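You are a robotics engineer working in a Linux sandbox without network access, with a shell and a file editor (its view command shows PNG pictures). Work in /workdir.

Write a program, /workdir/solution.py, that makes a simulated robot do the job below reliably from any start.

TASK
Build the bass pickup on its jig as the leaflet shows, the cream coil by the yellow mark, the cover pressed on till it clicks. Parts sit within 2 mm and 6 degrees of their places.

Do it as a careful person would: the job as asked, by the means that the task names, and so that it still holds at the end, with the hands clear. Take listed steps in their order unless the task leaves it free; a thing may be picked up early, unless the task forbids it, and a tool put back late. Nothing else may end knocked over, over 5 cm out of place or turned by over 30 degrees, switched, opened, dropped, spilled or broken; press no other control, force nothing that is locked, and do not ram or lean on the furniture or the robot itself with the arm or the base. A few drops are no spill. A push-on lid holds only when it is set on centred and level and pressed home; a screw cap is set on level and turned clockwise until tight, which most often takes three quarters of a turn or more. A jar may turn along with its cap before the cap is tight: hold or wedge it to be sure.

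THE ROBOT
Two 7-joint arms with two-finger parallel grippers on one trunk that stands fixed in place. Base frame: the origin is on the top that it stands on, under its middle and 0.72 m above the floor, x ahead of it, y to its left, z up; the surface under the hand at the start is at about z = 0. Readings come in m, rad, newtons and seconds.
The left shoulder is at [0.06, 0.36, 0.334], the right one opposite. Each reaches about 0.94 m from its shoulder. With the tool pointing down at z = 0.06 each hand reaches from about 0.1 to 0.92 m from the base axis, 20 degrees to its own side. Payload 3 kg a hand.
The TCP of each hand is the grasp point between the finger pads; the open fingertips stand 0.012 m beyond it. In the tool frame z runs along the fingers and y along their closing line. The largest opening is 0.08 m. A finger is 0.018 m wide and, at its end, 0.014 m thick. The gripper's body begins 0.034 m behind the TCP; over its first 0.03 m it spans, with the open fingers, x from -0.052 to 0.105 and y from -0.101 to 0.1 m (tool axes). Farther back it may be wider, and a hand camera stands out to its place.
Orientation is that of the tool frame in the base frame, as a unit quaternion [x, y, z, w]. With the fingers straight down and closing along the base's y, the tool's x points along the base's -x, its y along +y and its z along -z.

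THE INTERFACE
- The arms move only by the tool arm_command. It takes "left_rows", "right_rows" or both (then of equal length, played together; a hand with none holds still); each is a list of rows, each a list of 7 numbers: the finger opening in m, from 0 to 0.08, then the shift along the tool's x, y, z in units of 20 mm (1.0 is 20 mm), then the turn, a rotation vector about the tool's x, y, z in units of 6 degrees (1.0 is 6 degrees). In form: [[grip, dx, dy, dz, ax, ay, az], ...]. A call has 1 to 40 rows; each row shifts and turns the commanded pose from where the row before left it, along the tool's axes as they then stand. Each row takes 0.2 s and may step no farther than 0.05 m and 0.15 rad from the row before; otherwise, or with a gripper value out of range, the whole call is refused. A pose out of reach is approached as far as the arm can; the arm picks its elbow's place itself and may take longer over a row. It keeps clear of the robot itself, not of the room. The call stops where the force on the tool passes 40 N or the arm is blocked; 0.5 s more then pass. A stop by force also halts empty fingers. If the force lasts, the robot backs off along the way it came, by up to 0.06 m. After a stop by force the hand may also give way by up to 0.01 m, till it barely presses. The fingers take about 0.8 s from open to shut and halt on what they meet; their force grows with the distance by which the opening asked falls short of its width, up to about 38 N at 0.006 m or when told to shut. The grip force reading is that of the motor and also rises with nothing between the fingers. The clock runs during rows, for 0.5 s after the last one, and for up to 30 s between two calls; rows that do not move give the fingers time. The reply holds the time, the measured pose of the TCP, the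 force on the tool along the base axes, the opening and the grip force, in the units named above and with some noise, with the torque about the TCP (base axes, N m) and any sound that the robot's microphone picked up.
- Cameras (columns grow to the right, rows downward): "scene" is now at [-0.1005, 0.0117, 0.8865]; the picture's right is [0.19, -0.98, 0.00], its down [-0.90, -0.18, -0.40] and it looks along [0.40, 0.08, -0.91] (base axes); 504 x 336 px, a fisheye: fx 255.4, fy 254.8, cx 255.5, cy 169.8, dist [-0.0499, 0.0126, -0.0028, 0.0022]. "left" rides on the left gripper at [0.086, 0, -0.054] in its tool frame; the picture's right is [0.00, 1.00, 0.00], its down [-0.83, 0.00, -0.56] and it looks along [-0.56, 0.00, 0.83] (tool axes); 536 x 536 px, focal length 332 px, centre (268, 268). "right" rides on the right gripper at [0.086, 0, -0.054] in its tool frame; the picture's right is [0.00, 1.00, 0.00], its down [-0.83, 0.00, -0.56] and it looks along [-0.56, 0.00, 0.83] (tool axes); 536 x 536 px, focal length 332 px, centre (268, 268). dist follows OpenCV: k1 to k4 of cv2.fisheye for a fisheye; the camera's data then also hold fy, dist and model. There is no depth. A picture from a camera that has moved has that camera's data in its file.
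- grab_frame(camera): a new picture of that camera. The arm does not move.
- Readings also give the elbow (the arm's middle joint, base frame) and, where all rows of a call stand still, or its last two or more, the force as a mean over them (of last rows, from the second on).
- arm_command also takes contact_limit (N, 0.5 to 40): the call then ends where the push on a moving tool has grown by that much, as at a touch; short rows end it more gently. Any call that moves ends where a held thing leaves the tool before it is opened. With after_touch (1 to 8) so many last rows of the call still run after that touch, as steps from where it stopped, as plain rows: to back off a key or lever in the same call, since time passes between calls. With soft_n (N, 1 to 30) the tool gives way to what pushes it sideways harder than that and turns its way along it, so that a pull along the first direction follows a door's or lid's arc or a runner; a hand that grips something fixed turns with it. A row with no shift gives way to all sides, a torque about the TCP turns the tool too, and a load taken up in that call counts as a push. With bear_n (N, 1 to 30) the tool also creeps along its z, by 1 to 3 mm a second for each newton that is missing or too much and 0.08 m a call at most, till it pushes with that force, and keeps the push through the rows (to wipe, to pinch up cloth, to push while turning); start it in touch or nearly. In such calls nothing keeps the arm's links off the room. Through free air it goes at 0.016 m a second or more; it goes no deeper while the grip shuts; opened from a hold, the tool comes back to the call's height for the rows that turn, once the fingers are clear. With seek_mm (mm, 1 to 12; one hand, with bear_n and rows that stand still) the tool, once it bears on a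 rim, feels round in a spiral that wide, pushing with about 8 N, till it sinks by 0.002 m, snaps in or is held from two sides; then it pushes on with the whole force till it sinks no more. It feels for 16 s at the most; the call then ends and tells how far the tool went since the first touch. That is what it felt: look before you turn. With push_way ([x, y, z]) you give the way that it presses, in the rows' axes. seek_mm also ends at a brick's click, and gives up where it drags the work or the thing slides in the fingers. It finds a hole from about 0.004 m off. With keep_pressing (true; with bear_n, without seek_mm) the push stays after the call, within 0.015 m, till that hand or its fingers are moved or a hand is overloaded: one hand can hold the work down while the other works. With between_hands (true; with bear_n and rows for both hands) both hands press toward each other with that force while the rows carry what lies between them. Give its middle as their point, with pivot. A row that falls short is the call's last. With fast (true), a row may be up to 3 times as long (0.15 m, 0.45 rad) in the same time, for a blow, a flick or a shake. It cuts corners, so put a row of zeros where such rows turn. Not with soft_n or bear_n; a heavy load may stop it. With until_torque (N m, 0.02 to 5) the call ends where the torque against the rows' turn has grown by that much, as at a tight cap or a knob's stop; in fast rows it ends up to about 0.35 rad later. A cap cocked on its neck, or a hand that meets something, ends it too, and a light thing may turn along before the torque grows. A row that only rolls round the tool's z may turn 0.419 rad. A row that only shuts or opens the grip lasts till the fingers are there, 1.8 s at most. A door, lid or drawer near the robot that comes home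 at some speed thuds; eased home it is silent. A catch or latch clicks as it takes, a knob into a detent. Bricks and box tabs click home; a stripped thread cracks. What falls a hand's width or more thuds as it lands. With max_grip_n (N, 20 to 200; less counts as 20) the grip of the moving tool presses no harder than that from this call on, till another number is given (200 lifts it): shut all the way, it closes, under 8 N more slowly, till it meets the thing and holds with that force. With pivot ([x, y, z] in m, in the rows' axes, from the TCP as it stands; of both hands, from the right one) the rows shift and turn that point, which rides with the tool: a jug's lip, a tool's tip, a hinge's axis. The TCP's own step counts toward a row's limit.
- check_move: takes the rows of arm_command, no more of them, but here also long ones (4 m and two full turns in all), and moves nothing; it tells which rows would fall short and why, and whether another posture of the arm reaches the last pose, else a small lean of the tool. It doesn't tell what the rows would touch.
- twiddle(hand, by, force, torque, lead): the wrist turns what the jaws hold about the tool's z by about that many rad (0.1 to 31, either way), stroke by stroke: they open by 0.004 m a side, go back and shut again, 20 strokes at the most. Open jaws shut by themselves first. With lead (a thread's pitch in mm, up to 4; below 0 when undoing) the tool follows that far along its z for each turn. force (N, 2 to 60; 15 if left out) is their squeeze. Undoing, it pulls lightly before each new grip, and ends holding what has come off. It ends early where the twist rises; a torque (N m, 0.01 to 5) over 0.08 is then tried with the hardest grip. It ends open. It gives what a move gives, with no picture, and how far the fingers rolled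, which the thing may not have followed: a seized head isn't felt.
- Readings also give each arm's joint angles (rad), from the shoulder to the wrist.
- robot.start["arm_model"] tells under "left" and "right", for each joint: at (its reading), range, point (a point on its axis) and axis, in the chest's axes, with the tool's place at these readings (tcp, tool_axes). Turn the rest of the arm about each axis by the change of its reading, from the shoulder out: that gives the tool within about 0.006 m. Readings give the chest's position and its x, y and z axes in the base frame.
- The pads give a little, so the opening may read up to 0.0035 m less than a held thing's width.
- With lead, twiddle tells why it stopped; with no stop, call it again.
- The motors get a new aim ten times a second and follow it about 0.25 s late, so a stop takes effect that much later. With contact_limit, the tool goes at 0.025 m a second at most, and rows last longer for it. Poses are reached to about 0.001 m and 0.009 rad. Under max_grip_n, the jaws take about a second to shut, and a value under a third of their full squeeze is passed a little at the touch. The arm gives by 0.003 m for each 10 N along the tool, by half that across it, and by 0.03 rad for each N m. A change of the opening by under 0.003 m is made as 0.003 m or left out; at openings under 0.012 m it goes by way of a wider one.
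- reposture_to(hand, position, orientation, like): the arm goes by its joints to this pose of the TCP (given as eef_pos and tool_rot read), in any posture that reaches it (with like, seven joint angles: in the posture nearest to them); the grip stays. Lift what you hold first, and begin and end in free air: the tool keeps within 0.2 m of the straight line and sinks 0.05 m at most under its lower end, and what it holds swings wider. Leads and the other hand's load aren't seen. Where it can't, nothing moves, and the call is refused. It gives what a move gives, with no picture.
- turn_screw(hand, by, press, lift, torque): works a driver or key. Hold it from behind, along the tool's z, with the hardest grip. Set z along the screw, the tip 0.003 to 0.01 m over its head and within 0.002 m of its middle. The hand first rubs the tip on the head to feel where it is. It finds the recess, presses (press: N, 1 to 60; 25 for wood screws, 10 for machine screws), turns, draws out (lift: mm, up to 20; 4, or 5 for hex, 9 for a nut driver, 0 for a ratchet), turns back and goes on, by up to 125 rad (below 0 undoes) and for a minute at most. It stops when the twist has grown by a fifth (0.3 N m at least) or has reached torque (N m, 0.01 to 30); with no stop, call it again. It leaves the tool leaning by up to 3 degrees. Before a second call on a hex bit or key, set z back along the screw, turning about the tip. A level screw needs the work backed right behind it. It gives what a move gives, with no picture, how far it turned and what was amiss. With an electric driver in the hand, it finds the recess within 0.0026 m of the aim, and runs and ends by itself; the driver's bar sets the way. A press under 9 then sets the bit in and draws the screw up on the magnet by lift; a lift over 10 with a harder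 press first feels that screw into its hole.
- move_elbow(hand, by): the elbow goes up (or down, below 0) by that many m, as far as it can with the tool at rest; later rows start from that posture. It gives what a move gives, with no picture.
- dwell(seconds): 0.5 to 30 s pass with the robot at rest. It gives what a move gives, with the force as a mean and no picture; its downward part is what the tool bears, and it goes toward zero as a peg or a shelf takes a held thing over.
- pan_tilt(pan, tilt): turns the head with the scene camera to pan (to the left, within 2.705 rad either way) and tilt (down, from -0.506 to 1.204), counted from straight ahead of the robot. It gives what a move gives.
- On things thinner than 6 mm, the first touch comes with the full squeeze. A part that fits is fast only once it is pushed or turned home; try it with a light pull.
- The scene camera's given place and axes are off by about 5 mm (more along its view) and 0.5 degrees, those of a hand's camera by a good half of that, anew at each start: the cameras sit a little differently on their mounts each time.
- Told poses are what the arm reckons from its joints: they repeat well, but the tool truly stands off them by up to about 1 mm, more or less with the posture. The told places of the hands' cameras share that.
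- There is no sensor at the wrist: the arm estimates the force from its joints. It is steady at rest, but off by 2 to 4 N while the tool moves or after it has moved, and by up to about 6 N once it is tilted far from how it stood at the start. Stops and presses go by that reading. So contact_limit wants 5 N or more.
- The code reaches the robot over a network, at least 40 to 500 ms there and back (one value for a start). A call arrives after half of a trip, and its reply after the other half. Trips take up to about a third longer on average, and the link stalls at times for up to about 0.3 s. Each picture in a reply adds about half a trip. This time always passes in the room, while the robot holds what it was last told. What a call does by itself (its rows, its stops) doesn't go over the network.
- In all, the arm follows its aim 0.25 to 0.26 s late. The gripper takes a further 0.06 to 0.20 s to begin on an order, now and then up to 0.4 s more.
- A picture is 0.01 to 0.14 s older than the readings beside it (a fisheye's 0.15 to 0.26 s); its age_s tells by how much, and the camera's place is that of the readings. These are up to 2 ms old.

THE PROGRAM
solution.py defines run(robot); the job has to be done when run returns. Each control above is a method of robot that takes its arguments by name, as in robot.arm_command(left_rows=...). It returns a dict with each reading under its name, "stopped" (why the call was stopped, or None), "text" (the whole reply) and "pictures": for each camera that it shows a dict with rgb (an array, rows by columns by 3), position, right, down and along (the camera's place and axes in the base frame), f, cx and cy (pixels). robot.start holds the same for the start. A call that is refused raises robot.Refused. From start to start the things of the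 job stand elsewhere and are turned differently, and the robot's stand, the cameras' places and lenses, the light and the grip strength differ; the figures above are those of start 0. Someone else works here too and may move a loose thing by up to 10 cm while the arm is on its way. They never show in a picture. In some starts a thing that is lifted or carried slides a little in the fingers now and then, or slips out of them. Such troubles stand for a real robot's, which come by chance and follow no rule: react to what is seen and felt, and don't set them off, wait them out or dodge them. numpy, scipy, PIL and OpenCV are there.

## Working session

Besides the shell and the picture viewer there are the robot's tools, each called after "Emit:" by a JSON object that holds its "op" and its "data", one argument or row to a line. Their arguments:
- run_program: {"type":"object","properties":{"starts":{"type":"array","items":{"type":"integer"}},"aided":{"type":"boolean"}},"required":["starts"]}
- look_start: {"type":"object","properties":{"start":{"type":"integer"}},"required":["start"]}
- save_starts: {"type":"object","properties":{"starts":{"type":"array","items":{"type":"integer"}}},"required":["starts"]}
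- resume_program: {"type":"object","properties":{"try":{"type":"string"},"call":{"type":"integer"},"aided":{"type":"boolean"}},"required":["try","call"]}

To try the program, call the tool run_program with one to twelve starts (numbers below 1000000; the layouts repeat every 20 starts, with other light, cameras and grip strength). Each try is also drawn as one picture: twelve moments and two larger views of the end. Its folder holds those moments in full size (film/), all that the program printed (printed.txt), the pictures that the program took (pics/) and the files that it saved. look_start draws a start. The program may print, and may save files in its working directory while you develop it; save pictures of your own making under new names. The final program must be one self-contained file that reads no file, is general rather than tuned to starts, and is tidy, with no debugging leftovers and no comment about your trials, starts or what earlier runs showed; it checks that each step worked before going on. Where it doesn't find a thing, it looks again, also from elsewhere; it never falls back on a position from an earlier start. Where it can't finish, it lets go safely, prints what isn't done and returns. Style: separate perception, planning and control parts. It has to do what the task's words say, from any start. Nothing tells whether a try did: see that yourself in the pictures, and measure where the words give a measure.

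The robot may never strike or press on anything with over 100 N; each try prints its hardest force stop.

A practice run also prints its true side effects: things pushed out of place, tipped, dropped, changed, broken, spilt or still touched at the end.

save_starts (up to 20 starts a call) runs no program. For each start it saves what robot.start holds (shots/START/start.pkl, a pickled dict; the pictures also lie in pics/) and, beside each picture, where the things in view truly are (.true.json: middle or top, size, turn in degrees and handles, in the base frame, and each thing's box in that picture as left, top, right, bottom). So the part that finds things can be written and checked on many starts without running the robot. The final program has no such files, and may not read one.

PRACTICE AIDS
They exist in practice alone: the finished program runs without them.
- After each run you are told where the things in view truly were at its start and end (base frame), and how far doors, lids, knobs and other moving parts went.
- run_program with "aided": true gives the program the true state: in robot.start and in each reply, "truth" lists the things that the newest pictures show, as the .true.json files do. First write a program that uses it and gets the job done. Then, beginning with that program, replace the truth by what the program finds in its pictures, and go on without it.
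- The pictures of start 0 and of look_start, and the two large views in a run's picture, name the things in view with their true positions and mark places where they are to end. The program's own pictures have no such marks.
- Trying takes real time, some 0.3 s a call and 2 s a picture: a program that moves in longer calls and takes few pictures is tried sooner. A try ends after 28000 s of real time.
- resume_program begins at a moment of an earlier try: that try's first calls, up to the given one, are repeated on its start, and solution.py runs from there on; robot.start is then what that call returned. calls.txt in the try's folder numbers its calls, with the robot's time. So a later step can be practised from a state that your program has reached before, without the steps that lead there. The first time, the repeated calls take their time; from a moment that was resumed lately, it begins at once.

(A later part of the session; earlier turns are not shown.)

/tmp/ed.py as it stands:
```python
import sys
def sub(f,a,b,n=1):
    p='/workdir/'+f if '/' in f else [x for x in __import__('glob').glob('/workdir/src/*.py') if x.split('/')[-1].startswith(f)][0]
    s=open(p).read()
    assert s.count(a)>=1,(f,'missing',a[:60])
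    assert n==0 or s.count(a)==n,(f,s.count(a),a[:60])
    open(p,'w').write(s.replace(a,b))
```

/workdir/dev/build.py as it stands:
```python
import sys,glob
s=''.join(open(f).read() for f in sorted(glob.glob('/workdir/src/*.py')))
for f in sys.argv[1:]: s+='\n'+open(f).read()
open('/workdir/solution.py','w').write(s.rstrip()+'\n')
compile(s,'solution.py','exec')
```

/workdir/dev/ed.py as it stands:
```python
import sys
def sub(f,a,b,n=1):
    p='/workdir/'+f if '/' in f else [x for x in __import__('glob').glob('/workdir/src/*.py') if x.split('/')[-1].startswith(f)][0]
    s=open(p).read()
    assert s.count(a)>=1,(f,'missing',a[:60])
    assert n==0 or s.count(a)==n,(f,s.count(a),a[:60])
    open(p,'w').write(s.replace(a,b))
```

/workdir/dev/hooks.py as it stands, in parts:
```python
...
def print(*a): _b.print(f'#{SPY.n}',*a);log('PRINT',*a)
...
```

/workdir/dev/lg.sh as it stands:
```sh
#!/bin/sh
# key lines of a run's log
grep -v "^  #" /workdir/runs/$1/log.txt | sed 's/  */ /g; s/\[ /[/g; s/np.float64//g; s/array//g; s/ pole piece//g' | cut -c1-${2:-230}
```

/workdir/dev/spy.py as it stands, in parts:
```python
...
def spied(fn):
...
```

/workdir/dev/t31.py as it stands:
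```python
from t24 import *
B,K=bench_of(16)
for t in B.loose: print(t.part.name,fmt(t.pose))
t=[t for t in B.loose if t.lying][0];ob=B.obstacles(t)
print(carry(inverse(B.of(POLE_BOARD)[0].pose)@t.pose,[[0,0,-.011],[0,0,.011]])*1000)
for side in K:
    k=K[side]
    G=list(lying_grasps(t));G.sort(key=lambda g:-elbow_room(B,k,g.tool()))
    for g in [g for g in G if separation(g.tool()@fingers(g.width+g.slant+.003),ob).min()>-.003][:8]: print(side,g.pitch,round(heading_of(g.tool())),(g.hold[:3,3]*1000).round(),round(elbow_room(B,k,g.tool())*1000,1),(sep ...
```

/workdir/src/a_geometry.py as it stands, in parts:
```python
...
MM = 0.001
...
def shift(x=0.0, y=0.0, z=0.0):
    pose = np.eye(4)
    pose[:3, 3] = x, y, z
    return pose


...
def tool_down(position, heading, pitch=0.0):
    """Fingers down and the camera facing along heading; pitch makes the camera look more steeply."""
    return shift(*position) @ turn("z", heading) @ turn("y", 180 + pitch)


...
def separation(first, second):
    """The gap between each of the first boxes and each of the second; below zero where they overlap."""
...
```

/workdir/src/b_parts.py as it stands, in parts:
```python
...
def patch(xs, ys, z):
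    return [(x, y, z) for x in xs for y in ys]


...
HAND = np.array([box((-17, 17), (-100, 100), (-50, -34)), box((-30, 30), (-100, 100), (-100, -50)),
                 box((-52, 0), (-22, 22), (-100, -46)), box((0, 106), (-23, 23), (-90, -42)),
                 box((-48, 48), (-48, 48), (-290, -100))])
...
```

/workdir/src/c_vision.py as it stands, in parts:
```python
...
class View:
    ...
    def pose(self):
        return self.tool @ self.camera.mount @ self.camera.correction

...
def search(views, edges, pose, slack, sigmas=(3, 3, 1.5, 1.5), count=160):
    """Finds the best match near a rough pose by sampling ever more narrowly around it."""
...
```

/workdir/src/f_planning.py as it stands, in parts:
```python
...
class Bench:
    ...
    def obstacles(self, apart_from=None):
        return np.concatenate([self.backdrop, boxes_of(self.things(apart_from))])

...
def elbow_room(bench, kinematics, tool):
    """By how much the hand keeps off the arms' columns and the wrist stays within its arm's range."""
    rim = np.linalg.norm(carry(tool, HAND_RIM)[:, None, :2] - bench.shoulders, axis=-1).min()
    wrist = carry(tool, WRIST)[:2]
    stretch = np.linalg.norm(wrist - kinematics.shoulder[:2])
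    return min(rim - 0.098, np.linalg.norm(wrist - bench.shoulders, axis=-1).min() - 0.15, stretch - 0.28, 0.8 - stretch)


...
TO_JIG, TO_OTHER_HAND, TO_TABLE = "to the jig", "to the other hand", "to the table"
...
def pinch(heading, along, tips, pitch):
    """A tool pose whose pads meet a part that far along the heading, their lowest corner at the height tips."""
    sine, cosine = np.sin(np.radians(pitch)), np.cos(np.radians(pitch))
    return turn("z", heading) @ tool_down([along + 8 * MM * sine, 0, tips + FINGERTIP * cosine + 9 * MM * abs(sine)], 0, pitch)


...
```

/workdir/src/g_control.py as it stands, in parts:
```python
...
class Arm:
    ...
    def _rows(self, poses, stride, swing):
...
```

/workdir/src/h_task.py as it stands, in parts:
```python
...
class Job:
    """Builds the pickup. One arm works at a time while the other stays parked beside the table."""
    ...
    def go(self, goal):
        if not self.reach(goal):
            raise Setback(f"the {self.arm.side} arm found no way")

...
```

Emit:
{"op": "run_program", "data": {
  "starts": [16,0,1],
  "aided": true
}}

```text
start 16: the program ran to its end; ended at 629 s after 684 calls; force stops 0; side effects: none; picture: runs/016_start16/film.png
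truly, at the start (base frame, m): pickup base plate middle [0.232, 0.325, 0.02], turned -85.0 degrees; ferrite bar middle [0.241, 0.211, 0.019], turned -85.0 degrees; cream coil middle [0.317, 0.335, 0.015], turned -85.0 degrees; red coil middle [0.347, 0.142, 0.012], turned 43.0 degrees; gold pole piece middle [0.292, -0.172, 0.011], turned 76.0 degrees; gold pole piece middle [0.292, -0.215, 0.011], turned 125.0 degrees; pickup cover middle [0.22, -0.297, 0.019], turned 0.0 degrees; boom microphone middle [0.43, -0.17, 0.287], turned 90.0 degrees; pedal leaflet middle [0.554, -0.02, 0.133], turned -90.0 degrees; pole board middle [0.22, -0.215, 0.008], turned -90.0 degrees; pickup jig middle [0.24, 0.02, 0.027], turned -90.0 degrees
truly, at the end (base frame, m): pickup base plate middle [0.24, 0.02, 0.024], turned -90.0 degrees; cream coil middle [0.228, 0.02, 0.035], turned -89.0 degrees; silver pole piece middle [0.228, 0.049, 0.033], turned -107.0 degrees; silver pole piece middle [0.228, 0.03, 0.033], turned -18.0 degrees; silver pole piece middle [0.228, 0.01, 0.033], turned 92.0 degrees; red coil middle [0.252, 0.02, 0.035], turned 90.0 degrees; gold pole piece middle [0.292, -0.172, 0.011], turned 76.0 degrees; gold pole piece middle [0.36, 0.091, 0.011], turned 128.0 degrees; pickup cover middle [0.362, -0.001, 0.011], turned 180.0 degrees; pedal leaflet middle [0.554, -0.02, 0.133], turned -90.0 degrees; pickup jig middle [0.24, 0.02, 0.027], turned -90.0 degrees; boom microphone middle [0.43, -0.17, 0.287], turned 90.0 degrees; coil board middle [0.276, 0.274, 0.008], turned -85.0 degrees; pole board middle [0.22, -0.215, 0.008], turned -90.0 degrees; pickup leaflet middle [0.554, 0.405, 0.133], turned -90.0 degrees
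#449 Setback: the hands can't get at the silver pole piece.
#475 Setback: the hands can't get at the silver pole piece.
#501 Setback: the hands can't get at the silver pole piece.
#527 Setback: the hands can't get at the silver pole piece.
#553 Setback: the hands can't get at the silver pole piece.
#579 Setback: the hands can't get at the silver pole piece.
#605 Setback: the hands can't get at the silver pole piece.
#631 Setback: the hands can't get at the silver pole piece.
#657 Setback: the hands can't get at the silver pole piece.
#683 Setback: the hands can't get at the silver pole piece.
#683 Stopped: the silver pole piece could not be fitted.
#684 Not done: silver pole piece, gold pole piece, gold pole piece, gold pole piece, gold pole piece, cover.

start 0: the program ran to its end; ended at 790 s after 512 calls; force stops 0; side effects: none; picture: runs/016_start0/film.png
truly, at the start (base frame, m): pickup base plate middle [0.268, 0.339, 0.02], turned -87.0 degrees; ferrite bar middle [0.273, 0.224, 0.019], turned -87.0 degrees; cream coil middle [0.364, 0.311, 0.015], turned -9.0 degrees; red coil middle [0.394, 0.197, 0.015], turned -106.0 degrees; gold pole piece middle [0.353, -0.108, 0.011], turned -53.0 degrees; pickup cover middle [0.306, -0.258, 0.019], turned 121.0 degrees; boom microphone middle [0.48, -0.12, 0.287], turned 90.0 degrees; pedal leaflet middle [0.604, 0.03, 0.133], turned -90.0 degrees; pickup jig middle [0.29, 0.07, 0.027], turned -90.0 degrees; coil board middle [0.31, 0.286, 0.008], turned -87.0 degrees; pole board middle [0.27, -0.165, 0.008], turned -90.0 degrees; pickup leaflet middle [0.604, 0.455, 0.133], turned -90.0 degrees
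truly, at the end (base frame, m): cream coil middle [0.278, 0.07, 0.035], turned -90.0 degrees; silver pole piece middle [0.278, 0.08, 0.033], turned 35.0 degrees; silver pole piece middle [0.278, 0.099, 0.033], turned -81.0 degrees; silver pole piece middle [0.278, 0.061, 0.033], turned 49.0 degrees; silver pole piece middle [0.278, 0.041, 0.033], turned -81.0 degrees; red coil middle [0.302, 0.07, 0.035], turned -90.0 degrees; gold pole piece middle [0.302, 0.099, 0.033], turned -177.0 degrees; gold pole piece middle [0.303, 0.061, 0.033], turned -53.0 degrees; gold pole piece middle [0.302, 0.08, 0.033], turned -90.0 degrees; gold pole piece middle [0.303, 0.042, 0.033], turned 119.0 degrees; pickup cover middle [0.29, 0.07, 0.032], turned 90.0 degrees; pickup jig middle [0.29, 0.07, 0.027], turned -90.0 degrees; coil board middle [0.31, 0.286, 0.008], turned -87.0 degrees; pole board middle [0.27, -0.165, 0.008], turned -90.0 degrees; boom microphone middle [0.48, -0.12, 0.287], turned 90.0 degrees; pedal leaflet middle [0.604, 0.03, 0.133], turned -90.0 degrees
#512 The pickup is built.

start 1: the program ran to its end; ended at 993 s after 562 calls; force stops 0; side effects: none; picture: runs/016_start1/film.png
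truly, at the start (base frame, m): pickup base plate middle [0.265, 0.275, 0.02], turned -90.0 degrees; ferrite bar middle [0.265, 0.16, 0.019], turned -90.0 degrees; cream coil middle [0.398, 0.288, 0.013], turned 123.0 degrees; silver pole piece middle [0.342, -0.29, 0.011], turned 2.0 degrees; red coil middle [0.328, 0.243, 0.015], turned 97.0 degrees; gold pole piece middle [0.308, -0.296, 0.019], turned -67.0 degrees; pickup cover middle [0.27, -0.347, 0.019], turned 0.0 degrees; boom microphone middle [0.48, -0.22, 0.287], turned 90.0 degrees; pedal leaflet middle [0.604, -0.07, 0.133], turned -90.0 degrees; pickup jig middle [0.29, -0.03, 0.027], turned -90.0 degrees; pole board middle [0.27, -0.265, 0.008], turned -90.0 degrees; coil board middle [0.305, 0.22, 0.008], turned -90.0 degrees
truly, at the end (base frame, m): cream coil middle [0.278, -0.03, 0.035], turned 90.0 degrees; silver pole piece middle [0.278, -0.058, 0.033], turned 64.0 degrees; silver pole piece middle [0.278, -0.021, 0.033], turned 27.0 degrees; silver pole piece middle [0.278, -0.002, 0.033], turned -89.0 degrees; silver pole piece middle [0.279, -0.04, 0.033], turned 105.0 degrees; red coil middle [0.302, -0.03, 0.035], turned 89.0 degrees; gold pole piece middle [0.302, -0.04, 0.033], turned -168.0 degrees; gold pole piece middle [0.302, -0.059, 0.033], turned -10.0 degrees; gold pole piece middle [0.302, -0.021, 0.033], turned 110.0 degrees; gold pole piece middle [0.302, -0.002, 0.033], turned -65.0 degrees; pickup cover middle [0.29, -0.03, 0.032], turned 90.0 degrees; pickup jig middle [0.29, -0.03, 0.027], turned -90.0 degrees; pole board middle [0.27, -0.265, 0.008], turned -90.0 degrees; coil board middle [0.305, 0.22, 0.008], turned -90.0 degrees; boom microphone middle [0.48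, -0.22, 0.287], turned 90.0 degrees; pedal leaflet middle [0.604, -0.07, 0.133], turned -90.0 degrees
#562 The pickup is built.
```

```bash
cd /workdir && dev/lg.sh 016_start16 200 | grep -v "^SECOND\|^INHAND\|^JIGCHECK" | tail -50; grep -n "check" runs/016_start16/log.txt | sed -n '100,104p;150,153p'; grep -c . runs/016_start16/log.txt
```

```text
JIG left jig [2.397e+02 1.990e+01 2.000e-01] s0.39 err [-0.3 -0.1 -0.3] yaw -0.2 tilt 0.0/0 [-0.08 2.44 -5.89 -0.24 -0.05 0.03]
SURVEY (([0.2397, -0.2201]),)
STOCK pole b[219, -216, 0]t0s0.69 cover[219, -297, 8]t0s0.74 silver[134, -240, 5]t90s1.37 silver[238, -84, 11]t0s1.28 silver[265, -110, 19]t0s1.12 silver[173, -177, 19]t0s1.01 gold p[186, -249, 19]t0s
SURVEY (([0.2397, 0.2599]),)
JIG right jig [2.40e+02 2.07e+01 1.00e-01] s0.39 err [-0. 0.7 -0.4] yaw 0.1 tilt 0.0/0 [1.5 -1.47 -0.24 -0.14 0.08 0.11]
STOCK pole b[219, -216, 0]t0s0.69 coil b[276, 274, 0]t0s0.68 cover[219, -297, 8]t0s0.74 red co[346, 144, 6]t9s0.83 cream [317, 336, 8]t0s0.77 base p[232, 326, 16]t0s0.64 ferrit[241, 212, 16]t0s0.57 si
===== base plate [0. 0. 20.]
GRASP right base plate [231.7 325.9 16. ] s0.64 err [-0.3 0.9 0. ] yaw -0.5 tilt 0.0/0 to the jig cost 6.6 open 62.0 pitch -24 hold [-30. 0. 15.] head 94
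JIG right jig [2.401e+02 2.050e+01 1.000e-01] s0.39 err [0.1 0.5 -0.4] yaw 0.1 tilt 0.0/0 [1.5 -1.47 -0.24 -0.14 0.08 0.11]
SEAT base plate ((0.49), ([-0.04, -0.18, -0.76, 0.85, 0.73, 0.12])) [0.05 0.49 0.61] err [0. 0.5 0.1] yaw 0.1 tilt 0.0/0
===== ferrite bar [0. 0. 22.]
GRASP right ferrite bar [240.7 211.5 16. ] s0.57 err [-0.3 0.5 0. ] yaw -0.5 tilt 0.0/0 to the jig cost 0.1 open 26.0 pitch 0 hold [0. 0. 14.] head 95
SEAT ferrite bar ((0.57), ([1.23, 0.22, -1.61, 1.75, 3.08, 0.8 ])) [-0.34 0.59 0.53] err [0.1 1.5 0.1] yaw 0.0 tilt 0.0/0
===== cream coil [0. -12. 28.]
GRASP right cream coil [316.5 335.7 8. ] s0.77 err [-0.5 0.7 -0.5] yaw -0.5 tilt 0.0/0 to the jig cost 0.0 open 37.5 pitch 0 hold [0. 0. 14.] head 94
SEAT cream coil ((0.69), ([-0.48, 0.39, -0.69, 2.04, 0.87, 0.17])) [1.18 0.52 0.69] err [0.1 -0.4 -0.4] yaw 0.1 tilt 0.0/0
===== red coil [0. 12. 28.]
GRASP right red coil [346.4 144. 5.7] s0.83 err [-0.5 1. 0.1] yaw -0.1 tilt 9.1/9 to the jig cost 0.5 open 37.5 pitch 0 hold [0. 0. 17.] head 44
SEAT red coil ((0.71), ([-0.15, 0.36, -0.67, 1.57, 0.66, -0.09])) [-0.26 3.69 1.69] err [0.1 0.7 -0.4] yaw 0.2 tilt 0.0/0
===== silver [-28.5 -12. 33. ]
GRASP right silver [265.2 -110.2 19. ] s1.12 err [0.2 -0.2 -0. ] yaw 0.0 tilt 0.0/0 to the jig cost 0.0 open 23.5 pitch 0 hold [0. 0. 14.] head 90
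SEAT silver ((0.58), ([-0.09, 0.26, -0.41, 0. , -0. , -0. ])) [0.27 0.35 0.49] err [-0. 0.1 0.1] yaw 0.0 tilt 0.0/0
===== silver [-9.5 -12. 33. ]
GRASP right silver [237.7 -83.6 11. ] s1.28 err [-0.3 -0.6 0. ] yaw 0.0 tilt 0.0/0 to the jig cost 0.0 open 23.5 pitch 0 hold [0. 0. 14.] head 90
SEAT silver ((0.42), ([0.18, -0.37, -1.22, 0. , -0. , -0. ])) [0.26 0.48 0.59] err [0.1 -0.2 0.1] yaw 0.0 tilt 0.0/0
===== silver [9.5 -12. 33. ]
GRASP left silver [172.6 -177. 18.9] s1.01 err [-0.4 0. -0.1] yaw 0.0 tilt 0.0/0 to the jig cost 0.0 open 23.5 pitch 0 hold [0. 0. 14.] head -90
SEAT silver ((0.44), ([-0.04, 0.32, -0.79, 0. , 0. , -0. ])) [0.71 0.36 0.43] err [-0.4 0.5 0.2] yaw 0.0 tilt 0.0/0
===== silver [28.5 -12. 33. ]
GRASP left cover [218.9 -296.8 8. ] s0.74 err [-1.1 0.2 0.5] yaw -0.3 tilt 0.0/0 to the table cost 1.2 open 68.0 pitch 0 hold [0. 0. 20.] head 180
LAYDOWN
SURVEY (([0.3615, -0.002 ]), ([0.06, 0.06]))
STOCK pole b[219, -216, 0]t0s0.69 coil b[276, 274, 0]t0s0.68 cover[361, -1, 0]t0s0.66 silver[134, -240, 5]t90s1.37 gold p[186, -249, 19]t0s1.24 gold p[291, -172, 11]t0s1.13 gold p[291, -215, 11]t0s1.1
GRASP left gold [185.5 -248.7 19. ] s1.24 err [-106.5 -33.7 8. ] yaw 0.0 tilt 0.0/0 to the table cost 0.6 open 23.5 pitch 0 hold [0. 0. 14.] head -135
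LAYDOWN
SURVEY (([0.3595, 0.0899]), ([0.06, 0.06]))
STOCK pole b[219, -216, 0]t0s0.69 coil b[276, 274, 0]t0s0.68 cover[361, -1, 0]t0s0.74 silver[134, -240, 5]t90s1.37 gold p[360, 91, 11]t0s1.18 gold p[291, -172, 11]t0s1.13 gold p[291, -215, 11]t0s1.11 
PRINT Setback: the hands can't get at the silver.
PRINT Setback: the hands can't get at the silver.
PRINT Setback: the hands can't get at the silver.
PRINT Setback: the hands can't get at the silver.
PRINT Setback: the hands can't get at the silver.
PRINT Setback: the hands can't get at the silver.
PRINT Setback: the hands can't get at the silver.
PRINT Setback: the hands can't get at the silver.
PRINT Setback: the hands can't get at the silver.
PRINT Setback: the hands can't get at the silver.
PRINT Stopped: the silver could not be fitted.
PRINT Not done: silver, gold, gold, gold, gold, cover.
cpu 62.631489896 calls 684
383:  #375 check left hand would fall short: row 18 (row 18: the arm would meet the robot's body; short by 0.02 m and 0.14 rad; no clear posture reaches the last pose 
384:  #376 check left hand would fall short: row 17, 18 (row 17: the arm would meet the robot's body; short by 0.015 m and 0.105 rad; no clear posture reaches the last
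385:  #377 check left hand would fall short: row 10, 11, 12, 13 (row 10: the arm would meet the robot's body; short by 0.004 m and 0.0 rad; no clear posture reaches th
386:  #378 check left hand would fall short: row 17, 18 (row 17: the arm would meet the robot's body; short by 0.051 m and 0.0 rad; no clear posture reaches the last p
387:  #379 check left hand would fall short: row 16, 17, 18, 19 (row 16: the arm would meet the robot's body; short by 0.005 m and 0.0 rad; no clear posture reaches th
459:  #450 check left hand would fall short: row 17, 18 (row 17: the arm would meet the robot's body; short by 0.015 m and 0.087 rad; no clear posture reaches the last
460:  #451 check left hand would fall short: row 29 (row 29: the arm would meet the robot's body; short by 0.016 m and 0.0 rad; no clear posture reaches the last pose 
461:  #452 check left hand would fall short: row 18 (row 18: the arm would meet the robot's body; short by 0.02 m and 0.122 rad; no clear posture reaches the last pose
462:  #453 check left hand would fall short: row 17, 18 (row 17: the arm would meet the robot's body; short by 0.022 m and 0.122 rad; no clear posture reaches the last
705
```

```bash
cd /workdir && grep -n "check" runs/016_start16/log.txt | grep -v "every row" | head -40 | cut -c1-200; grep -A3 "^ *44[0-9]" runs/016_start16/calls.txt | cut -c1-300 | head -20
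```

```text
309:  #301 check left hand would fall short: row 11, 12, 13 (row 11: the arm would meet the robot's body; short by 0.011 m and 0.07 rad; no clear posture reaches the l
310:  #302 check left hand would fall short: row 20 (row 20: the arm would meet the robot's body; short by 0.02 m and 0.0 rad; no clear posture reaches the last pose f
311:  #303 check left hand would fall short: row 23 (row 23: the arm would meet the robot's body; short by 0.016 m and 0.0 rad; no clear posture reaches the last pose 
312:  #304 check left hand would fall short: row 11, 12, 13 (row 11: the arm would meet the robot's body; short by 0.015 m and 0.087 rad; no clear posture reaches the 
313:  #305 check left hand would fall short: row 20 (row 20: the arm would meet the robot's body; short by 0.025 m and 0.0 rad; no clear posture reaches the last pose 
314:  #306 check left hand would fall short: row 23 (row 23: the arm would meet the robot's body; short by 0.021 m and 0.0 rad; no clear posture reaches the last pose 
315:  #307 check left hand would fall short: row 11, 12, 13 (row 11: the arm would meet the robot's body; short by 0.01 m and 0.07 rad; no clear posture reaches the la
316:  #308 check left hand would fall short: row 20 (row 20: the arm would meet the robot's body; short by 0.015 m and 0.0 rad; no clear posture reaches the last pose 
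317:  #309 check left hand would fall short: row 11, 12, 13 (row 11: the arm would meet the robot's body; short by 0.016 m and 0.105 rad; no clear posture reaches the 
318:  #310 check left hand would fall short: row 20 (row 20: the arm would meet the robot's body; short by 0.023 m and 0.0 rad; no clear posture reaches the last pose 
319:  #311 check left hand would fall short: row 11, 12, 13 (row 11: the arm would meet the robot's body; short by 0.005 m and 0.035 rad; no clear posture reaches the 
320:  #312 check left hand would fall short: row 20 (row 20: the arm would meet the robot's body; short by 0.009 m and 0.0 rad; no clear posture reaches the last pose 
321:  #313 check left hand would fall short: row 11, 12, 13 (row 11: the arm would meet the robot's body; short by 0.011 m and 0.07 rad; no clear posture reaches the l
322:  #314 check left hand would fall short: row 20 (row 20: the arm would meet the robot's body; short by 0.017 m and 0.0 rad; no clear posture reaches the last pose 
323:  #315 check left hand would fall short: row 10, 11, 12, 13 (row 10: the arm would meet the robot's body; short by 0.003 m and 0.017 rad; no clear posture reaches 
324:  #316 check left hand would fall short: row 17, 19, 20 (row 17: the arm would meet the robot's body; short by 0.003 m and 0.0 rad; no clear posture reaches the la
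325:  #317 check left hand would fall short: row 20, 21, 22, 23 (row 20: the arm would meet the robot's body; short by 0.005 m and 0.0 rad; no clear posture reaches th
326:  #318 check left hand would fall short: row 11, 12, 13 (row 11: the arm would meet the robot's body; short by 0.011 m and 0.07 rad; no clear posture reaches the l
327:  #319 check left hand would fall short: row 20 (row 20: the arm would meet the robot's body; short by 0.02 m and 0.0 rad; no clear posture reaches the last pose f
328:  #320 check left hand would fall short: row 23 (row 23: the arm would meet the robot's body; short by 0.016 m and 0.0 rad; no clear posture reaches the last pose 
329:  #321 check left hand would fall short: row 11, 12, 13 (row 11: the arm would meet the robot's body; short by 0.015 m and 0.087 rad; no clear posture reaches the 
330:  #322 check left hand would fall short: row 20 (row 20: the arm would meet the robot's body; short by 0.025 m and 0.0 rad; no clear posture reaches the last pose 
331:  #323 check left hand would fall short: row 23 (row 23: the arm would meet the robot's body; short by 0.021 m and 0.0 rad; no clear posture reaches the last pose 
332:  #324 check left hand would fall short: row 11, 12, 13 (row 11: the arm would meet the robot's body; short by 0.01 m and 0.07 rad; no clear posture reaches the la
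333:  #325 check left hand would fall short: row 20 (row 20: the arm would meet the robot's body; short by 0.015 m and 0.0 rad; no clear posture reaches the last pose 
334:  #326 check left hand would fall short: row 11, 12, 13 (row 11: the arm would meet the robot's body; short by 0.016 m and 0.105 rad; no clear posture reaches the 
335:  #327 check left hand would fall short: row 20 (row 20: the arm would meet the robot's body; short by 0.023 m and 0.0 rad; no clear posture reaches the last pose 
336:  #328 check left hand would fall short: row 11, 12, 13 (row 11: the arm would meet the robot's body; short by 0.005 m and 0.035 rad; no clear posture reaches the 
337:  #329 check left hand would fall short: row 20 (row 20: the arm would meet the robot's body; short by 0.009 m and 0.0 rad; no clear posture reaches the last pose 
338:  #330 check left hand would fall short: row 11, 12, 13 (row 11: the arm would meet the robot's body; short by 0.011 m and 0.07 rad; no clear posture reaches the l
339:  #331 check left hand would fall short: row 20 (row 20: the arm would meet the robot's body; short by 0.017 m and 0.0 rad; no clear posture reaches the last pose 
340:  #332 check left hand would fall short: row 10, 11, 12, 13 (row 10: the arm would meet the robot's body; short by 0.003 m and 0.017 rad; no clear posture reaches 
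341:  #333 check left hand would fall short: row 17, 19, 20 (row 17: the arm would meet the robot's body; short by 0.003 m and 0.0 rad; no clear posture reaches the la
342:  #334 check left hand would fall short: row 20, 21, 22, 23 (row 20: the arm would meet the robot's body; short by 0.005 m and 0.0 rad; no clear posture reaches th
375:  #367 check left hand would fall short: row 17, 18 (row 17: the arm would meet the robot's body; short by 0.018 m and 0.122 rad; no clear posture reaches the last
376:  #368 check left hand would fall short: row 29 (row 29: the arm would meet the robot's body; short by 0.016 m and 0.0 rad; no clear posture reaches the last pose 
377:  #369 check left hand would fall short: row 18 (row 18: the arm would meet the robot's body; short by 0.019 m and 0.14 rad; no clear posture reaches the last pose
378:  #370 check left hand would fall short: row 16, 17, 18 (row 16: the arm would meet the robot's body; short by 0.006 m and 0.035 rad; no clear posture reaches the 
379:  #371 check left hand would fall short: row 29 (row 29: the arm would meet the robot's body; short by 0.021 m and 0.0 rad; no clear posture reaches the last pose 
380:  #372 check left hand would fall short: row 17, 18 (row 17: the arm would meet the robot's body; short by 0.011 m and 0.07 rad; no clear posture reaches the last 
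440 570.9 s check_move
441 571.1 s check_move
442 571.3 s check_move
443 571.6 s check_move
444 571.8 s check_move
445 572.0 s check_move
446 572.3 s check_move
447 572.5 s check_move
448 572.7 s check_move
449 572.9 s check_move
450 573.3 s check_move
451 573.5 s check_move
452 573.7 s check_move
```

```bash
cd /workdir/dev && python - <<'E'
from ed import sub
sub('f','rim - 0.098','rim - 0.101')
sub('f','11 * max(1 - room / 0.019, 0) ** 2','8 * max(1 - room / 0.016, 0) ** 2')
sub('f','''    ways += [(skew, along, across, across + 0.37 * MM * abs(skew), TO_TABLE, 9 + abs(skew) / 10 + abs(along) / 5)
             for skew in (-20, -10, -3, 3, 10, 20) for along in (-5, 0, 5)]
''','''    ways += [(skew, 0, across, across + 0.33 * MM * abs(skew), TO_TABLE, 9 + (skew / 15) ** 2) for skew in (-40, -30, -20, 20, 30, 40)]
''')
sub('f','for along in (-10, -6, 0, 6, 10)]','for along in (-10, 0, 10)]')
sub('f','elbow_room(bench, kinematics, tool) > 0.033 and','elbow_room(bench, kinematics, tool) > 0.03 and')
E
cd /workdir && python dev/build.py && cd dev && timeout 560 python t22.py 16 17; python t31.py | tail -16 | head -8; cd /workdir; python dev/resume.py 016_start16 7 13
```

```text
16 15 r7(p-24,a30,o14) r0 r0 r1 r0 r0 l0 NONE[ 135. -241.] l0 l0 l0 l1 l1 2
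17 15 r0 r0 r1 r0 r0 l0 l0 l3H(p0,a10,o14) l0 l0 l0 l9H(p8,a9,o6) l11(p16,a38,o14) 2
left -24 -140 [ 2.  2. 11.] 11.3 [ 9. 18. 28. -5. 58.] -2.5 True 11.3
left -24 -150 [ 3.  2. 11.] 9.0 [ 9. 18. 28. -5. 58.] 1.0 True 9.0
left -24 -160 [ 3.  1. 11.] 8.0 [  9.  18.  28. -10.  57.] 3.3 True 8.0
left -24 180 [13. -0. 11.] 4.3 [ 9. 18. 27. -9. 57.] 2.0 True 4.3
left -16 -140 [ 2.  1. 10.] 1.4 [12. 24. 29.  8. 68.] -2.5 True 1.4
left 32 0 [14.  0. 11.] 0.7 [ 5. 12.  7. 21. 44.] -1.0 True 0.7
left -16 -160 [ 2.  1. 10.] 0.1 [12. 24. 30. -3. 67.] 4.8 True 0.1
left -16 -150 [ 2.  1. 10.] -0.1 [12. 24. 29.  8. 68.] 1.1 True -0.1
call 300
```

```bash
cd /workdir && cat > dev/probe16.py <<'E'
import re as _re
def _build(self,steps):
    arm=self.arm
    t=[t for t in self.bench.loose if t.lying][0];ob=self.bench.obstacles(t)
    for heads in ([180,-170,-160,-150,-140],[-120,-100,-90,-80],[-10,0,10]):
        self.go(tool_down([.19,-.17,.1],heads[len(heads)//2]))
        for h in heads:
            out=[]
            for p in (-24,-16,-8,0,8,16,24,32):
                tool=shift(*t.pose[:3,3])@pinch(h,0,-3.7*MM,p)
                txt=self.robot.check_move(left_rows=arm._rows([tool],1.0,180))['text']
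                m=_re.search(r'short by ([\d.]+) m and ([\d.]+)',txt)
                out.append(f"{p}:{'OK' if 'every row' in txt else round(float(m[1])*1000)}({elbow_room(self.bench,arm.kinematics,tool)*1000:.0f},{separation(tool@HAND,ob).min()*1000:.0f})")
            _b.print(h,*out)
    _b.print(txt)
Job.build=_build
run=spied(run)
E
python dev/resume.py 016_start16 7 13 dev/probe16.py
```

```text
call 300
```

Emit:
{"op": "resume_program", "data": {
  "try": "016_start16",
  "call": 300,
  "aided": true
}}

```text
start 16: the program ran to its end; ended at 480 s after 103 calls; force stops 0; side effects: none; picture: runs/017_start16/film.png
truly, at the start (base frame, m): pickup base plate middle [0.232, 0.325, 0.02], turned -85.0 degrees; ferrite bar middle [0.241, 0.211, 0.019], turned -85.0 degrees; cream coil middle [0.317, 0.335, 0.015], turned -85.0 degrees; red coil middle [0.347, 0.142, 0.012], turned 43.0 degrees; gold pole piece middle [0.292, -0.172, 0.011], turned 76.0 degrees; gold pole piece middle [0.292, -0.215, 0.011], turned 125.0 degrees; pickup cover middle [0.22, -0.297, 0.019], turned 0.0 degrees; boom microphone middle [0.43, -0.17, 0.287], turned 90.0 degrees; pedal leaflet middle [0.554, -0.02, 0.133], turned -90.0 degrees; pole board middle [0.22, -0.215, 0.008], turned -90.0 degrees; pickup jig middle [0.24, 0.02, 0.027], turned -90.0 degrees
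truly, at the end (base frame, m): pickup base plate middle [0.24, 0.02, 0.024], turned -90.0 degrees; ferrite bar middle [0.24, 0.019, 0.025], turned -90.0 degrees; cream coil middle [0.228, 0.02, 0.035], turned -89.0 degrees; silver pole piece middle [0.228, 0.049, 0.033], turned -107.0 degrees; silver pole piece middle [0.228, 0.03, 0.033], turned -18.0 degrees; silver pole piece middle [0.135, -0.24, 0.005], turned 90.0 degrees; silver pole piece middle [0.228, 0.01, 0.033], turned 92.0 degrees; red coil middle [0.252, 0.02, 0.035], turned 90.0 degrees; gold pole piece middle [0.292, -0.172, 0.011], turned 76.0 degrees; gold pole piece middle [0.292, -0.215, 0.011], turned 125.0 degrees; gold pole piece middle [0.186, -0.249, 0.019], turned 83.0 degrees; gold pole piece middle [0.243, -0.223, 0.019], turned -90.0 degrees; pickup cover middle [0.22, -0.297, 0.019], turned 0.0 degrees; pole board middle [0.22, -0.215, 0.008], turned -90.0 degrees; pickup jig middle [0.24, 0.02, 0.027], turned -90.0 degrees; boom microphone middle [0.43, -0.17, 0.287], turned 90.0 degrees
180 -24:29(-6,-10) -16:37(-18,-3) -8:45(-30,10) 0:55(-41,19) 8:61(-52,25) 16:66(-62,32) 24:70(-69,37) 32:75(-74,27)
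-170 -24:9(8,-16) -16:19(-2,-3) -8:32(-14,11) 0:47(-26,16) 8:56(-38,21) 16:62(-50,25) 24:68(-60,30) 32:72(-69,27)
-160 -24:OK(8,-9) -16:OK(0,-3) -8:13(-7,11) 0:36(-12,16) 8:48(-31,18) 16:57(-49,21) 24:64(-60,24) 32:69(-63,27)
-150 -24:OK(9,-5) -16:4(0,9) -8:14(-8,14) 0:22(-16,16) 8:39(-35,16) 16:51(-57,17) 24:59(-74,17) 32:71(-83,18)
-140 -24:OK(11,-5) -16:OK(2,10) -8:15(-8,15) 0:25(-16,16) 8:35(-37,15) 16:44(-64,12) 24:59(-87,11) 32:71(-102,10)
-120 -24:OK(17,-5) -16:OK(7,10) -8:12(-2,15) 0:23(-11,16) 8:36(-39,15) 16:46(-69,12) 24:53(-98,9) 32:63(-124,5)
-100 -24:OK(10,3) -16:4(1,10) -8:15(-8,15) 0:25(-16,16) 8:35(-37,15) 16:42(-62,12) 24:48(-83,9) 32:55(-96,5)
-90 -24:OK(9,3) -16:OK(0,14) -8:13(-8,15) 0:21(-15,17) 8:30(-34,15) 16:38(-55,12) 24:48(-70,9) 32:57(-76,5)
-80 -24:OK(8,11) -16:OK(1,19) -8:14(-5,18) 0:23(-16,17) 8:38(-30,15) 16:48(-46,12) 24:56(-55,6) 32:63(-59,2)
-10 -24:80(-65,11) -16:78(-64,26) -8:75(-60,30) 0:73(-53,24) 8:68(-44,20) 16:64(-33,14) 24:58(-23,6) 32:53(-17,-4)
0 -24:78(-69,11) -16:74(-62,26) -8:69(-52,25) 0:65(-41,19) 8:59(-30,16) 16:51(-18,13) 24:43(-6,8) 32:33(-1,5)
10 -24:74(-60,11) -16:69(-50,25) -8:60(-38,21) 0:52(-26,16) 8:41(-17,15) 16:28(-16,12) 24:13(-14,9) 32:OK(-10,5)
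every row is in reach
```

```bash
cd /workdir/dev && python - <<'E'
from ed import sub
sub('f','rim - 0.101','rim - 0.095')
sub('f','8 * max(1 - room / 0.016, 0) ** 2','15 * max(1 - room / 0.022, 0) ** 2')
sub('f','patch((0,), range(-100, 101, 25), -40)','patch((-15, 15), range(-96, 97, 24), -40) + patch((0,), (-100, 100), -40)')
sub('f','elbow_room(bench, kinematics, tool) > 0.03 and','elbow_room(bench, kinematics, tool) > 0.036 and')
E
cd /workdir && python dev/build.py && cd dev && timeout 560 python t22.py; cd /workdir; python dev/resume.py 016_start16 7 13
```

```text
0 15 r1 r0 r1 r0 r0 r0 l0 l4H(p0,a10,o14) l0 l0 l0 l0 l0 2
1 15 r1 r0 r0 r0 l0 l0 l1 l4H(p0,a10,o14) l0 l0 l0 l0 l1 2
2 15 r0 r0 r1 r1 r0 r0 l0 l1 l0 l0 l0 l3H(p0,a10,o14) l1 1
3 15 r0 r0 r1 r1 l0 l0 l0 l1 l0 l0 l0 l0 l1 2
4 15 r4(p0,a9,o14) r0 r2 r3(p0,a0,o14) r0 r0 l0 l0 l0 l0 l0 l0 l1 2
5 15 r4(p0,a18,o14) r0 r1 r0 r0 r0 l0 l1 l0 l0 l0 l4H(p8,a9,o14) l2 2
6 15 r2 r0 r6T(p0,a9,o14) r1 r0 r0 l0 l1 l0 l0 l0 l0 l0 2
7 15 r3(p0,a9,o14) r0 r1 r3(p0,a0,o14) r0 l0 l0 l4H(p0,a10,o14) l0 l0 l0 l0 l1 2
8 15 r2 r0 l1 l0 l0 l0 l0 l1 l0 l0 l0 l0 l1 2
9 15 r2 r0 r2 r0 r0 r1 l0 l4H(p0,a10,o14) l0 l0 l0 l0 l2 2
10 15 r0 r0 r1 r0 r0 r2 l0 l0 l0 l0 l0 l0 l1 2
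11 15 r3(p-8,a19,o14) r0 r0 r0 r0 l0 l1 l3(p-12,a2,o14) l0 l0 l0 l0 l1 2
12 15 r0 r0 r1 r0 r0 r0 l0 l0 l0 l0 l0 l0 l0 2
13 15 r0 r0 r0 r2 r0 r0 l0 l2 l0 l0 l0 l0 l1 2
14 15 r3(p0,a9,o14) r0 r5T(p0,a9,o14) r4(p0,a0,o9) r0 r0 l0 l4H(p0,a10,o14) l0 l0 l4H(p0,a10,o14) l4H(p8,a9,o14) l0 2
15 15 r0 r0 r0 r1 l0 l0 l0 l0 l0 l0 l0 l0 l1 2
16 15 r9(p-24,a39,o14) r0 r0 r1 r0 r0 l0 l30T(p-16,a2,o13) l0 l0 l0 l1 l1 2
17 15 r0 r0 r1 r0 r0 l0 l0 l3H(p0,a10,o14) l0 l0 l0 l9H(p8,a9,o6) l15(p16,a38,o14) 1
18 15 r0 r0 r0 r1 r0 r2 l2 l8(p-12,a6,o9) l0 l0 l0 l0 l1 2
19 15 r4(p0,a18,o14) r0 r0 r5T(p0,a0,o14) r0 r0 l0 l0 l0 l0 l0 l0 l5(p16,a20,o14) 2
call 300
```

Emit:
{"op": "resume_program", "data": {
  "try": "016_start16",
  "call": 300,
  "aided": true
}}

```text
start 16: the program ran to its end; ended at 630 s after 197 calls; force stops 0; side effects: none; picture: runs/018_start16/film.png
truly, at the start (base frame, m): pickup base plate middle [0.232, 0.325, 0.02], turned -85.0 degrees; ferrite bar middle [0.241, 0.211, 0.019], turned -85.0 degrees; cream coil middle [0.317, 0.335, 0.015], turned -85.0 degrees; red coil middle [0.347, 0.142, 0.012], turned 43.0 degrees; gold pole piece middle [0.292, -0.172, 0.011], turned 76.0 degrees; gold pole piece middle [0.292, -0.215, 0.011], turned 125.0 degrees; pickup cover middle [0.22, -0.297, 0.019], turned 0.0 degrees; boom microphone middle [0.43, -0.17, 0.287], turned 90.0 degrees; pedal leaflet middle [0.554, -0.02, 0.133], turned -90.0 degrees; pole board middle [0.22, -0.215, 0.008], turned -90.0 degrees; pickup jig middle [0.24, 0.02, 0.027], turned -90.0 degrees
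truly, at the end (base frame, m): pickup base plate middle [0.24, 0.02, 0.024], turned -90.0 degrees; cream coil middle [0.228, 0.02, 0.035], turned -89.0 degrees; silver pole piece middle [0.228, 0.049, 0.033], turned -107.0 degrees; silver pole piece middle [0.228, 0.03, 0.033], turned -18.0 degrees; silver pole piece middle [0.135, -0.24, 0.005], turned 90.0 degrees; red coil middle [0.252, 0.02, 0.035], turned 90.0 degrees; gold pole piece middle [0.292, -0.172, 0.011], turned 76.0 degrees; gold pole piece middle [0.292, -0.215, 0.011], turned 125.0 degrees; pickup cover middle [0.362, 0.0, 0.011], turned -180.0 degrees; pole board middle [0.22, -0.215, 0.008], turned -90.0 degrees; pickup jig middle [0.24, 0.02, 0.027], turned -90.0 degrees; boom microphone middle [0.43, -0.17, 0.287], turned 90.0 degrees; pedal leaflet middle [0.554, -0.02, 0.133], turned -90.0 degrees; coil board middle [0.276, 0.274, 0.008], turned -85.0 degrees
#106 Setback: the silver pole piece has something in the fingers' way.
#116 Setback: the hands can't get at the silver pole piece.
#126 Setback: the hands can't get at the silver pole piece.
#136 Setback: the hands can't get at the silver pole piece.
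#146 Setback: the hands can't get at the silver pole piece.
#156 Setback: the hands can't get at the silver pole piece.
#166 Setback: the hands can't get at the silver pole piece.
#176 Setback: the hands can't get at the silver pole piece.
#186 Setback: the hands can't get at the silver pole piece.
#196 Setback: the hands can't get at the silver pole piece.
#196 Stopped the silver pole piece could not be fitted
```

```bash
cd /workdir && sed 's/  */ /g; s/left hand would fall short://; s/the arm would meet the robot.s body/body/; s/; no clear.*//' runs/018_start16/log.txt | head -132 | cut -c1-260 | grep -v "PIC\|every row" | cut -c1-250 | awk 'NR<22 || NR>45'
```

```text
===== silver pole piece [ 28.5 -12. 33. ]
 #1 check  row 11, 12 (row 11: body; short by 0.05 m and 0.0 rad
 #2 check  row 18, 19 (row 18: body; short by 0.05 m and 0.0 rad
 #3 check  row 21, 22 (row 21: body; short by 0.05 m and 0.0 rad
 #4 check  row 11, 12 (row 11: body; short by 0.05 m and 0.0 rad
 #5 check  row 18, 19 (row 18: body; short by 0.05 m and 0.0 rad
 #6 check  row 21, 22 (row 21: body; short by 0.05 m and 0.0 rad
 #8 arm_c l t=454.7 [ 218.8 -295.9 97.4] F [-0.55, 0.66, 2.41] gap 67.7 0.0 q [0.93, 0.75, 0.46, 1.69, -0.44, 0.81, -1.54] e [-0.1, 0.9, -0.6, -0.0, 0.4, -0.3]
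GRASP left cover [ 218.9 -296.8 8. ] s0.74 err [-1.1 0.2 0.5] yaw -0.3 tilt 0.0/0 to the table cost 1.2 open 68.0 pitch 0 hold [ 0. 0. 20.] head 180
SECOND True 0.67 [ 0.88 -0.04 -0.32 -0. -0. 0.15] err [-0.2 0.1 0.1] yaw -0.1 tilt 0.0/0
 #11 arm_c l t=458.6 [ 219.6 -296.8 58.1] F [0.1, 0.4, 1.2] gap 67.7 0.1 {'contact_limit': 8.0} q [0.94, 0.83, 0.44, 1.66, -0.47, 0.76, -1.54] e [-0.2, 0.1, 0.5, 0.1, -0.1, -0.1]
SECOND True 0.66 [-0.22 -0.08 -0.24 0. -0. -0.04] err [-0.5 0. -0.1] yaw -0.1 tilt 0.0/0
 #14 arm_c l t=463.1 [ 220. -297.2 27.1] F [-1.5, -0.8, 1.5] gap 67.7 0.0 {'contact_limit': 8.0} q [0.96, 0.89, 0.42, 1.64, -0.49, 0.72, -1.52] e [0.5, -0.2, -0.3, 0.1, -0.1, -0.2]
 #15 arm_c l t=464.6 [ 220.1 -297.1 26.9] F [-1.4, -0.83, 1.52] gap 53.1 43.1 q [0.96, 0.89, 0.42, 1.64, -0.5, 0.72, -1.53] e [0.6, -0.1, -0.5, 0.1, -0.1, 0.3]
 #16 arm_c l t=466.1 [ 220.6 -296.7 94.1] F [1.5, -0.8, -1.2] gap 53.1 43.2 q [0.93, 0.76, 0.46, 1.68, -0.43, 0.81, -1.57] e [1.1, 0.3, -0.9, 0.1, -0.1, 0.2]
LAYDOWN
 #18 arm_c l t=471.2 [336.7 -50.5 94.9] F [-0.3, -0.4, -1.3] gap 53.1 43.4 q [1.02, 0.29, -0.04, 2.41, 0.02, 0.44, 0.43] e [0.1, -1.0, -0.1, -0.0, -0.0, 0.5]
 #19 arm_c l t=473.1 [360.8 -0.4 64.3] F [-0.5, 0.0, -0.2] gap 53.1 42.8 q [1.01, 0.33, -0.11, 2.48, 0.12, 0.34, 0.78] e [0.8, -0.4, -0.3, -0.1, 0.3, 0.3]
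 #20 arm_c l t=477.3 [360.7 -0.5 19.3] F [-0.3, 0.5, 1.9] gap 53.1 42.8 {'contact_limit': 8.0} q [0.98, 0.46, -0.08, 2.45, 0.15, 0.24, 0.76] stopped in row 16 (left hand): the force on the tool changed by as much as was asked; the e [0.0, 0.0, 0.0, 0
 #21 arm_c l t=478.8 [360.7 -0.5 19.3] F [-0.48, 0.16, 1.02] gap 65.0 0.2 q [0.98, 0.46, -0.08, 2.45, 0.15, 0.24, 0.76] e [0.0, 0.0, 0.0, 0.0, 0.0, -0.6]
 #22 arm_c l t=480.3 [360.5 -0.6 94.4] F [-0.1, 0.1, -0.2] gap 65.0 0.0 q [1.02, 0.24, -0.13, 2.5, 0.08, 0.41, 0.82] e [-0.2, -0.1, -0.6, 0.0, 0.0, -0.6]
 #59 arm_c l t=535.6 [360.5 90. 94.9] F [-1.6, -1.3, 0.8] gap 20.5 0.0 q [0.63, 0.1, 0.09, 2.71, -0.02, 0.32, -0.83] e [-0.7, 0.2, -0.1, 0.0, 0.0, 0.0]
SURVEY (array([0.3613, 0.0891]), array([0.06, 0.06]))
 #61 arm_c l t=537.4 [360.9 48.9 121. ] F [0.12, -1.19, 0.65] gap 79.9 0.2 q [0.74, 0.13, 0.09, 2.51, -0.25, 0.67, -0.53] e [-0.4, -0.2, 0.0, -0.2, 0.0, -0.1]
 #65 arm_c l t=542.8 [321.1 48.8 121.5] F [0.0, 1.44, 0.03] gap 79.9 0.0 q [0.68, 0.02, 0.15, 2.76, -0.61, 0.28, -1.74] e [-0.2, -0.3, 0.5, 0.1, 0.0, 0.4]
 #69 arm_c l t=548.1 [361.3 129.7 120.3] F [0.25, -0.23, 1.65] gap 79.9 0.0 q [0.59, 0.0, 0.09, 2.7, -0.28, 0.6, -0.64] e [0.0, 0.6, -0.7, 0.2, -0.2, 0.1]
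 #73 arm_c l t=552.3 [401. 49.5 121.2] F [-1.55, -0.25, 0.54] gap 79.9 0.0 q [0.61, 0.16, 0.15, 2.51, -0.48, 0.52, -1.17] e [-0.3, 0.4, 0.2, 0.1, -0.1, -0.3]
STOCK pole b[219, -216, 0]t0s0.69 coil b[276, 274, 0]t0s0.68 cover[361, 0, 0]t0s0.74 silver[134, -240, 5]t90s1.37 gold p[361, 90, 11]t0s1.21 gold p[291, -172, 11]t0s1.13 gold p[291, -215, 11]t0s1.11 gold p[242, -222, 19]t0s1.05
 #76 check  row 18 (row 18: body; short by 0.02 m and 0.122 rad
 #78 arm_c l t=561.8 [ 137.8 -238.1 93.7] F [0.0, -1.42, 0.04] gap 21.8 0.1 q [0.86, 0.58, 0.54, 2.08, -0.03, 0.48, -1.29] e [1.6, 0.9, -1.3, -0.0, -0.0, -0.1]
GRASP left silver pole piece [ 134.3 -240.1 4.8] s1.37 err [ -93.7 -250.1 -28.2] yaw 0.0 tilt 90.0/0 to the table cost 30.2 open 22.1 pitch -16 hold [ 2. 1. 10.] head -151
SECOND True 0.45 [ 0.03 -0.15 1.12 -1.02 0. 0. ] err [ 0.4 -0.2 -0.3] yaw 0.0 tilt 90.0/90
 #81 arm_c l t=564.3 [ 138.1 -238.1 92.8] F [0.2, -1.0, 0.0] gap 21.8 0.1 {'contact_limit': 8.0} q [0.86, 0.58, 0.54, 2.08, -0.03, 0.48, -1.29] left hand out of reach, approached as far as the arm can: row 1 (row 1: body; short by 0.004 m and 0.0 rad
SURVEY (array([ 0.1354, -0.2402]), array([0.12, 0.13]))
 #83 arm_c l t=569.2 [ 166.9 -178.6 142.2] F [0.0, -1.3, 0.1] gap 79.9 0.1 q [1.52, 0.3, -0.16, 2.21, 0.23, 0.67, 1.19] e [0.1, -0.4, 0.0, -0.0, -0.2, -0.3]
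 #84 arm_c l t=571.5 [ 174.8 -160.7 157.3] F [-1.39, -0.41, 1.31] gap 79.9 0.1 q [1.53, 0.21, -0.2, 2.34, 0.44, 0.53, 1.76] e [-0.6, -0.5, 0.3, -0.2, -0.2, -0.1]
 #88 arm_c l t=578.1 [ 174.9 -160.5 157.1] F [-1.72, -3.61, -0.12] gap 79.9 0.0 q [1.4, 0.3, -0.04, 2.12, -0.04, 0.92, -0.18] e [-0.5, -0.3, 0.1, -0.1, -0.1, -0.2]
 #92 arm_c l t=584.6 [ 175.3 -160.5 157.4] F [-0.08, -1.58, -0.03] gap 79.9 0.1 q [1.16, 0.19, 0.18, 2.39, -0.38, 0.41, -2.25] e [-0.1, -0.3, 0.4, 0.2, 0.2, 0.1]
 #96 arm_c l t=589.9 [ 254.7 -240.9 156.8] F [-0.54, -0.49, 0.62] gap 79.9 0.1 q [1.33, 0.51, -0.04, 1.8, -0.2, 0.94, -0.94] e [-0.7, -0.7, -0.2, 0.2, -0.1, 0.2]
 #100 arm_c l t=596.5 [ 296. -320. 157.2] F [-1.33, 0.13, 0.9] gap 79.9 0.1 q [1.39, 0.79, -0.28, 1.35, 0.43, 1.13, 0.98] e [0.6, 0.2, 0.2, 0.0, 0.0, -0.2]
 #104 arm_c l t=600.8 [ 135. -119.8 155.9] F [-0.68, -0.02, -0.85] gap 79.9 0.0 q [1.65, 0.14, -0.27, 2.4, 0.39, 0.68, 1.07] e [-0.4, 0.4, -1.1, 0.0, 0.0, -0.1]
STOCK pole b[219, -216, 0]t0s0.69 coil b[276, 274, 0]t0s0.68 cover[361, 0, 0]t0s0.74 silver[134, -240, 5]t90s1.31 gold p[361, 90, 11]t0s1.21 gold p[291, -172, 11]t0s1.13 gold p[241, -223, 19]t0s1.13 gold p[291, -215, 11]t0s1.11
PRINT Setback: the silver pole piece has something in the fingers' way.
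 #107 check  row 4 (row 4: body; short by 0.032 m and 0.087 rad
 #108 check  row 7 (row 7: body; short by 0.028 m and 0.0 rad
 #109 check  row 22, 23 (row 22: body; short by 0.05 m and 0.0 rad
 #110 check  row 24 (row 24: the arm would meet the other arm; short by 0.011 m and 0.0 rad
 #111 check  row 36, 37 (row 36: body; short by 0.05 m and 0.0 rad
 #112 check  row 4 (row 4: body; short by 0.032 m and 0.087 rad
 #113 check  row 7 (row 7: body; short by 0.028 m and 0.0 rad
 #114 check  row 22, 23 (row 22: body; short by 0.05 m and 0.0 rad
 #115 check  row 24 (row 24: the arm would meet the other arm; short by 0.011 m and 0.0 rad
 #116 check  row 36, 37 (row 36: body; short by 0.05 m and 0.0 rad
PRINT Setback: the hands can't get at the silver pole piece.
 #117 check  row 4 (row 4: body; short by 0.032 m and 0.087 rad
 #118 check  row 7 (row 7: body; short by 0.028 m and 0.0 rad
 #119 check  row 22, 23 (row 22: body; short by 0.05 m and 0.0 rad
 #120 check  row 24 (row 24: the arm would meet the other arm; short by 0.011 m and 0.0 rad
 #121 check  row 36, 37 (row 36: body; short by 0.05 m and 0.0 rad
 #122 check  row 4 (row 4: body; short by 0.032 m and 0.087 rad
 #123 check  row 7 (row 7: body; short by 0.028 m and 0.0 rad
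 #124 check  row 22, 23 (row 22: body; short by 0.05 m and 0.0 rad
 #125 check  row 24 (row 24: the arm would meet the other arm; short by 0.011 m and 0.0 rad
 #126 check  row 36, 37 (row 36: body; short by 0.05 m and 0.0 rad
PRINT Setback: the hands can't get at the silver pole piece.
 #127 check  row 4 (row 4: body; short by 0.032 m and 0.087 rad
 #128 check  row 7 (row 7: body; short by 0.028 m and 0.0 rad
 #129 check  row 22, 23 (row 22: body; short by 0.05 m and 0.0 rad
 #130 check  row 24 (row 24: the arm would meet the other arm; short by 0.011 m and 0.0 rad
 #131 check  row 36, 37 (row 36: body; short by 0.05 m and 0.0 rad
```

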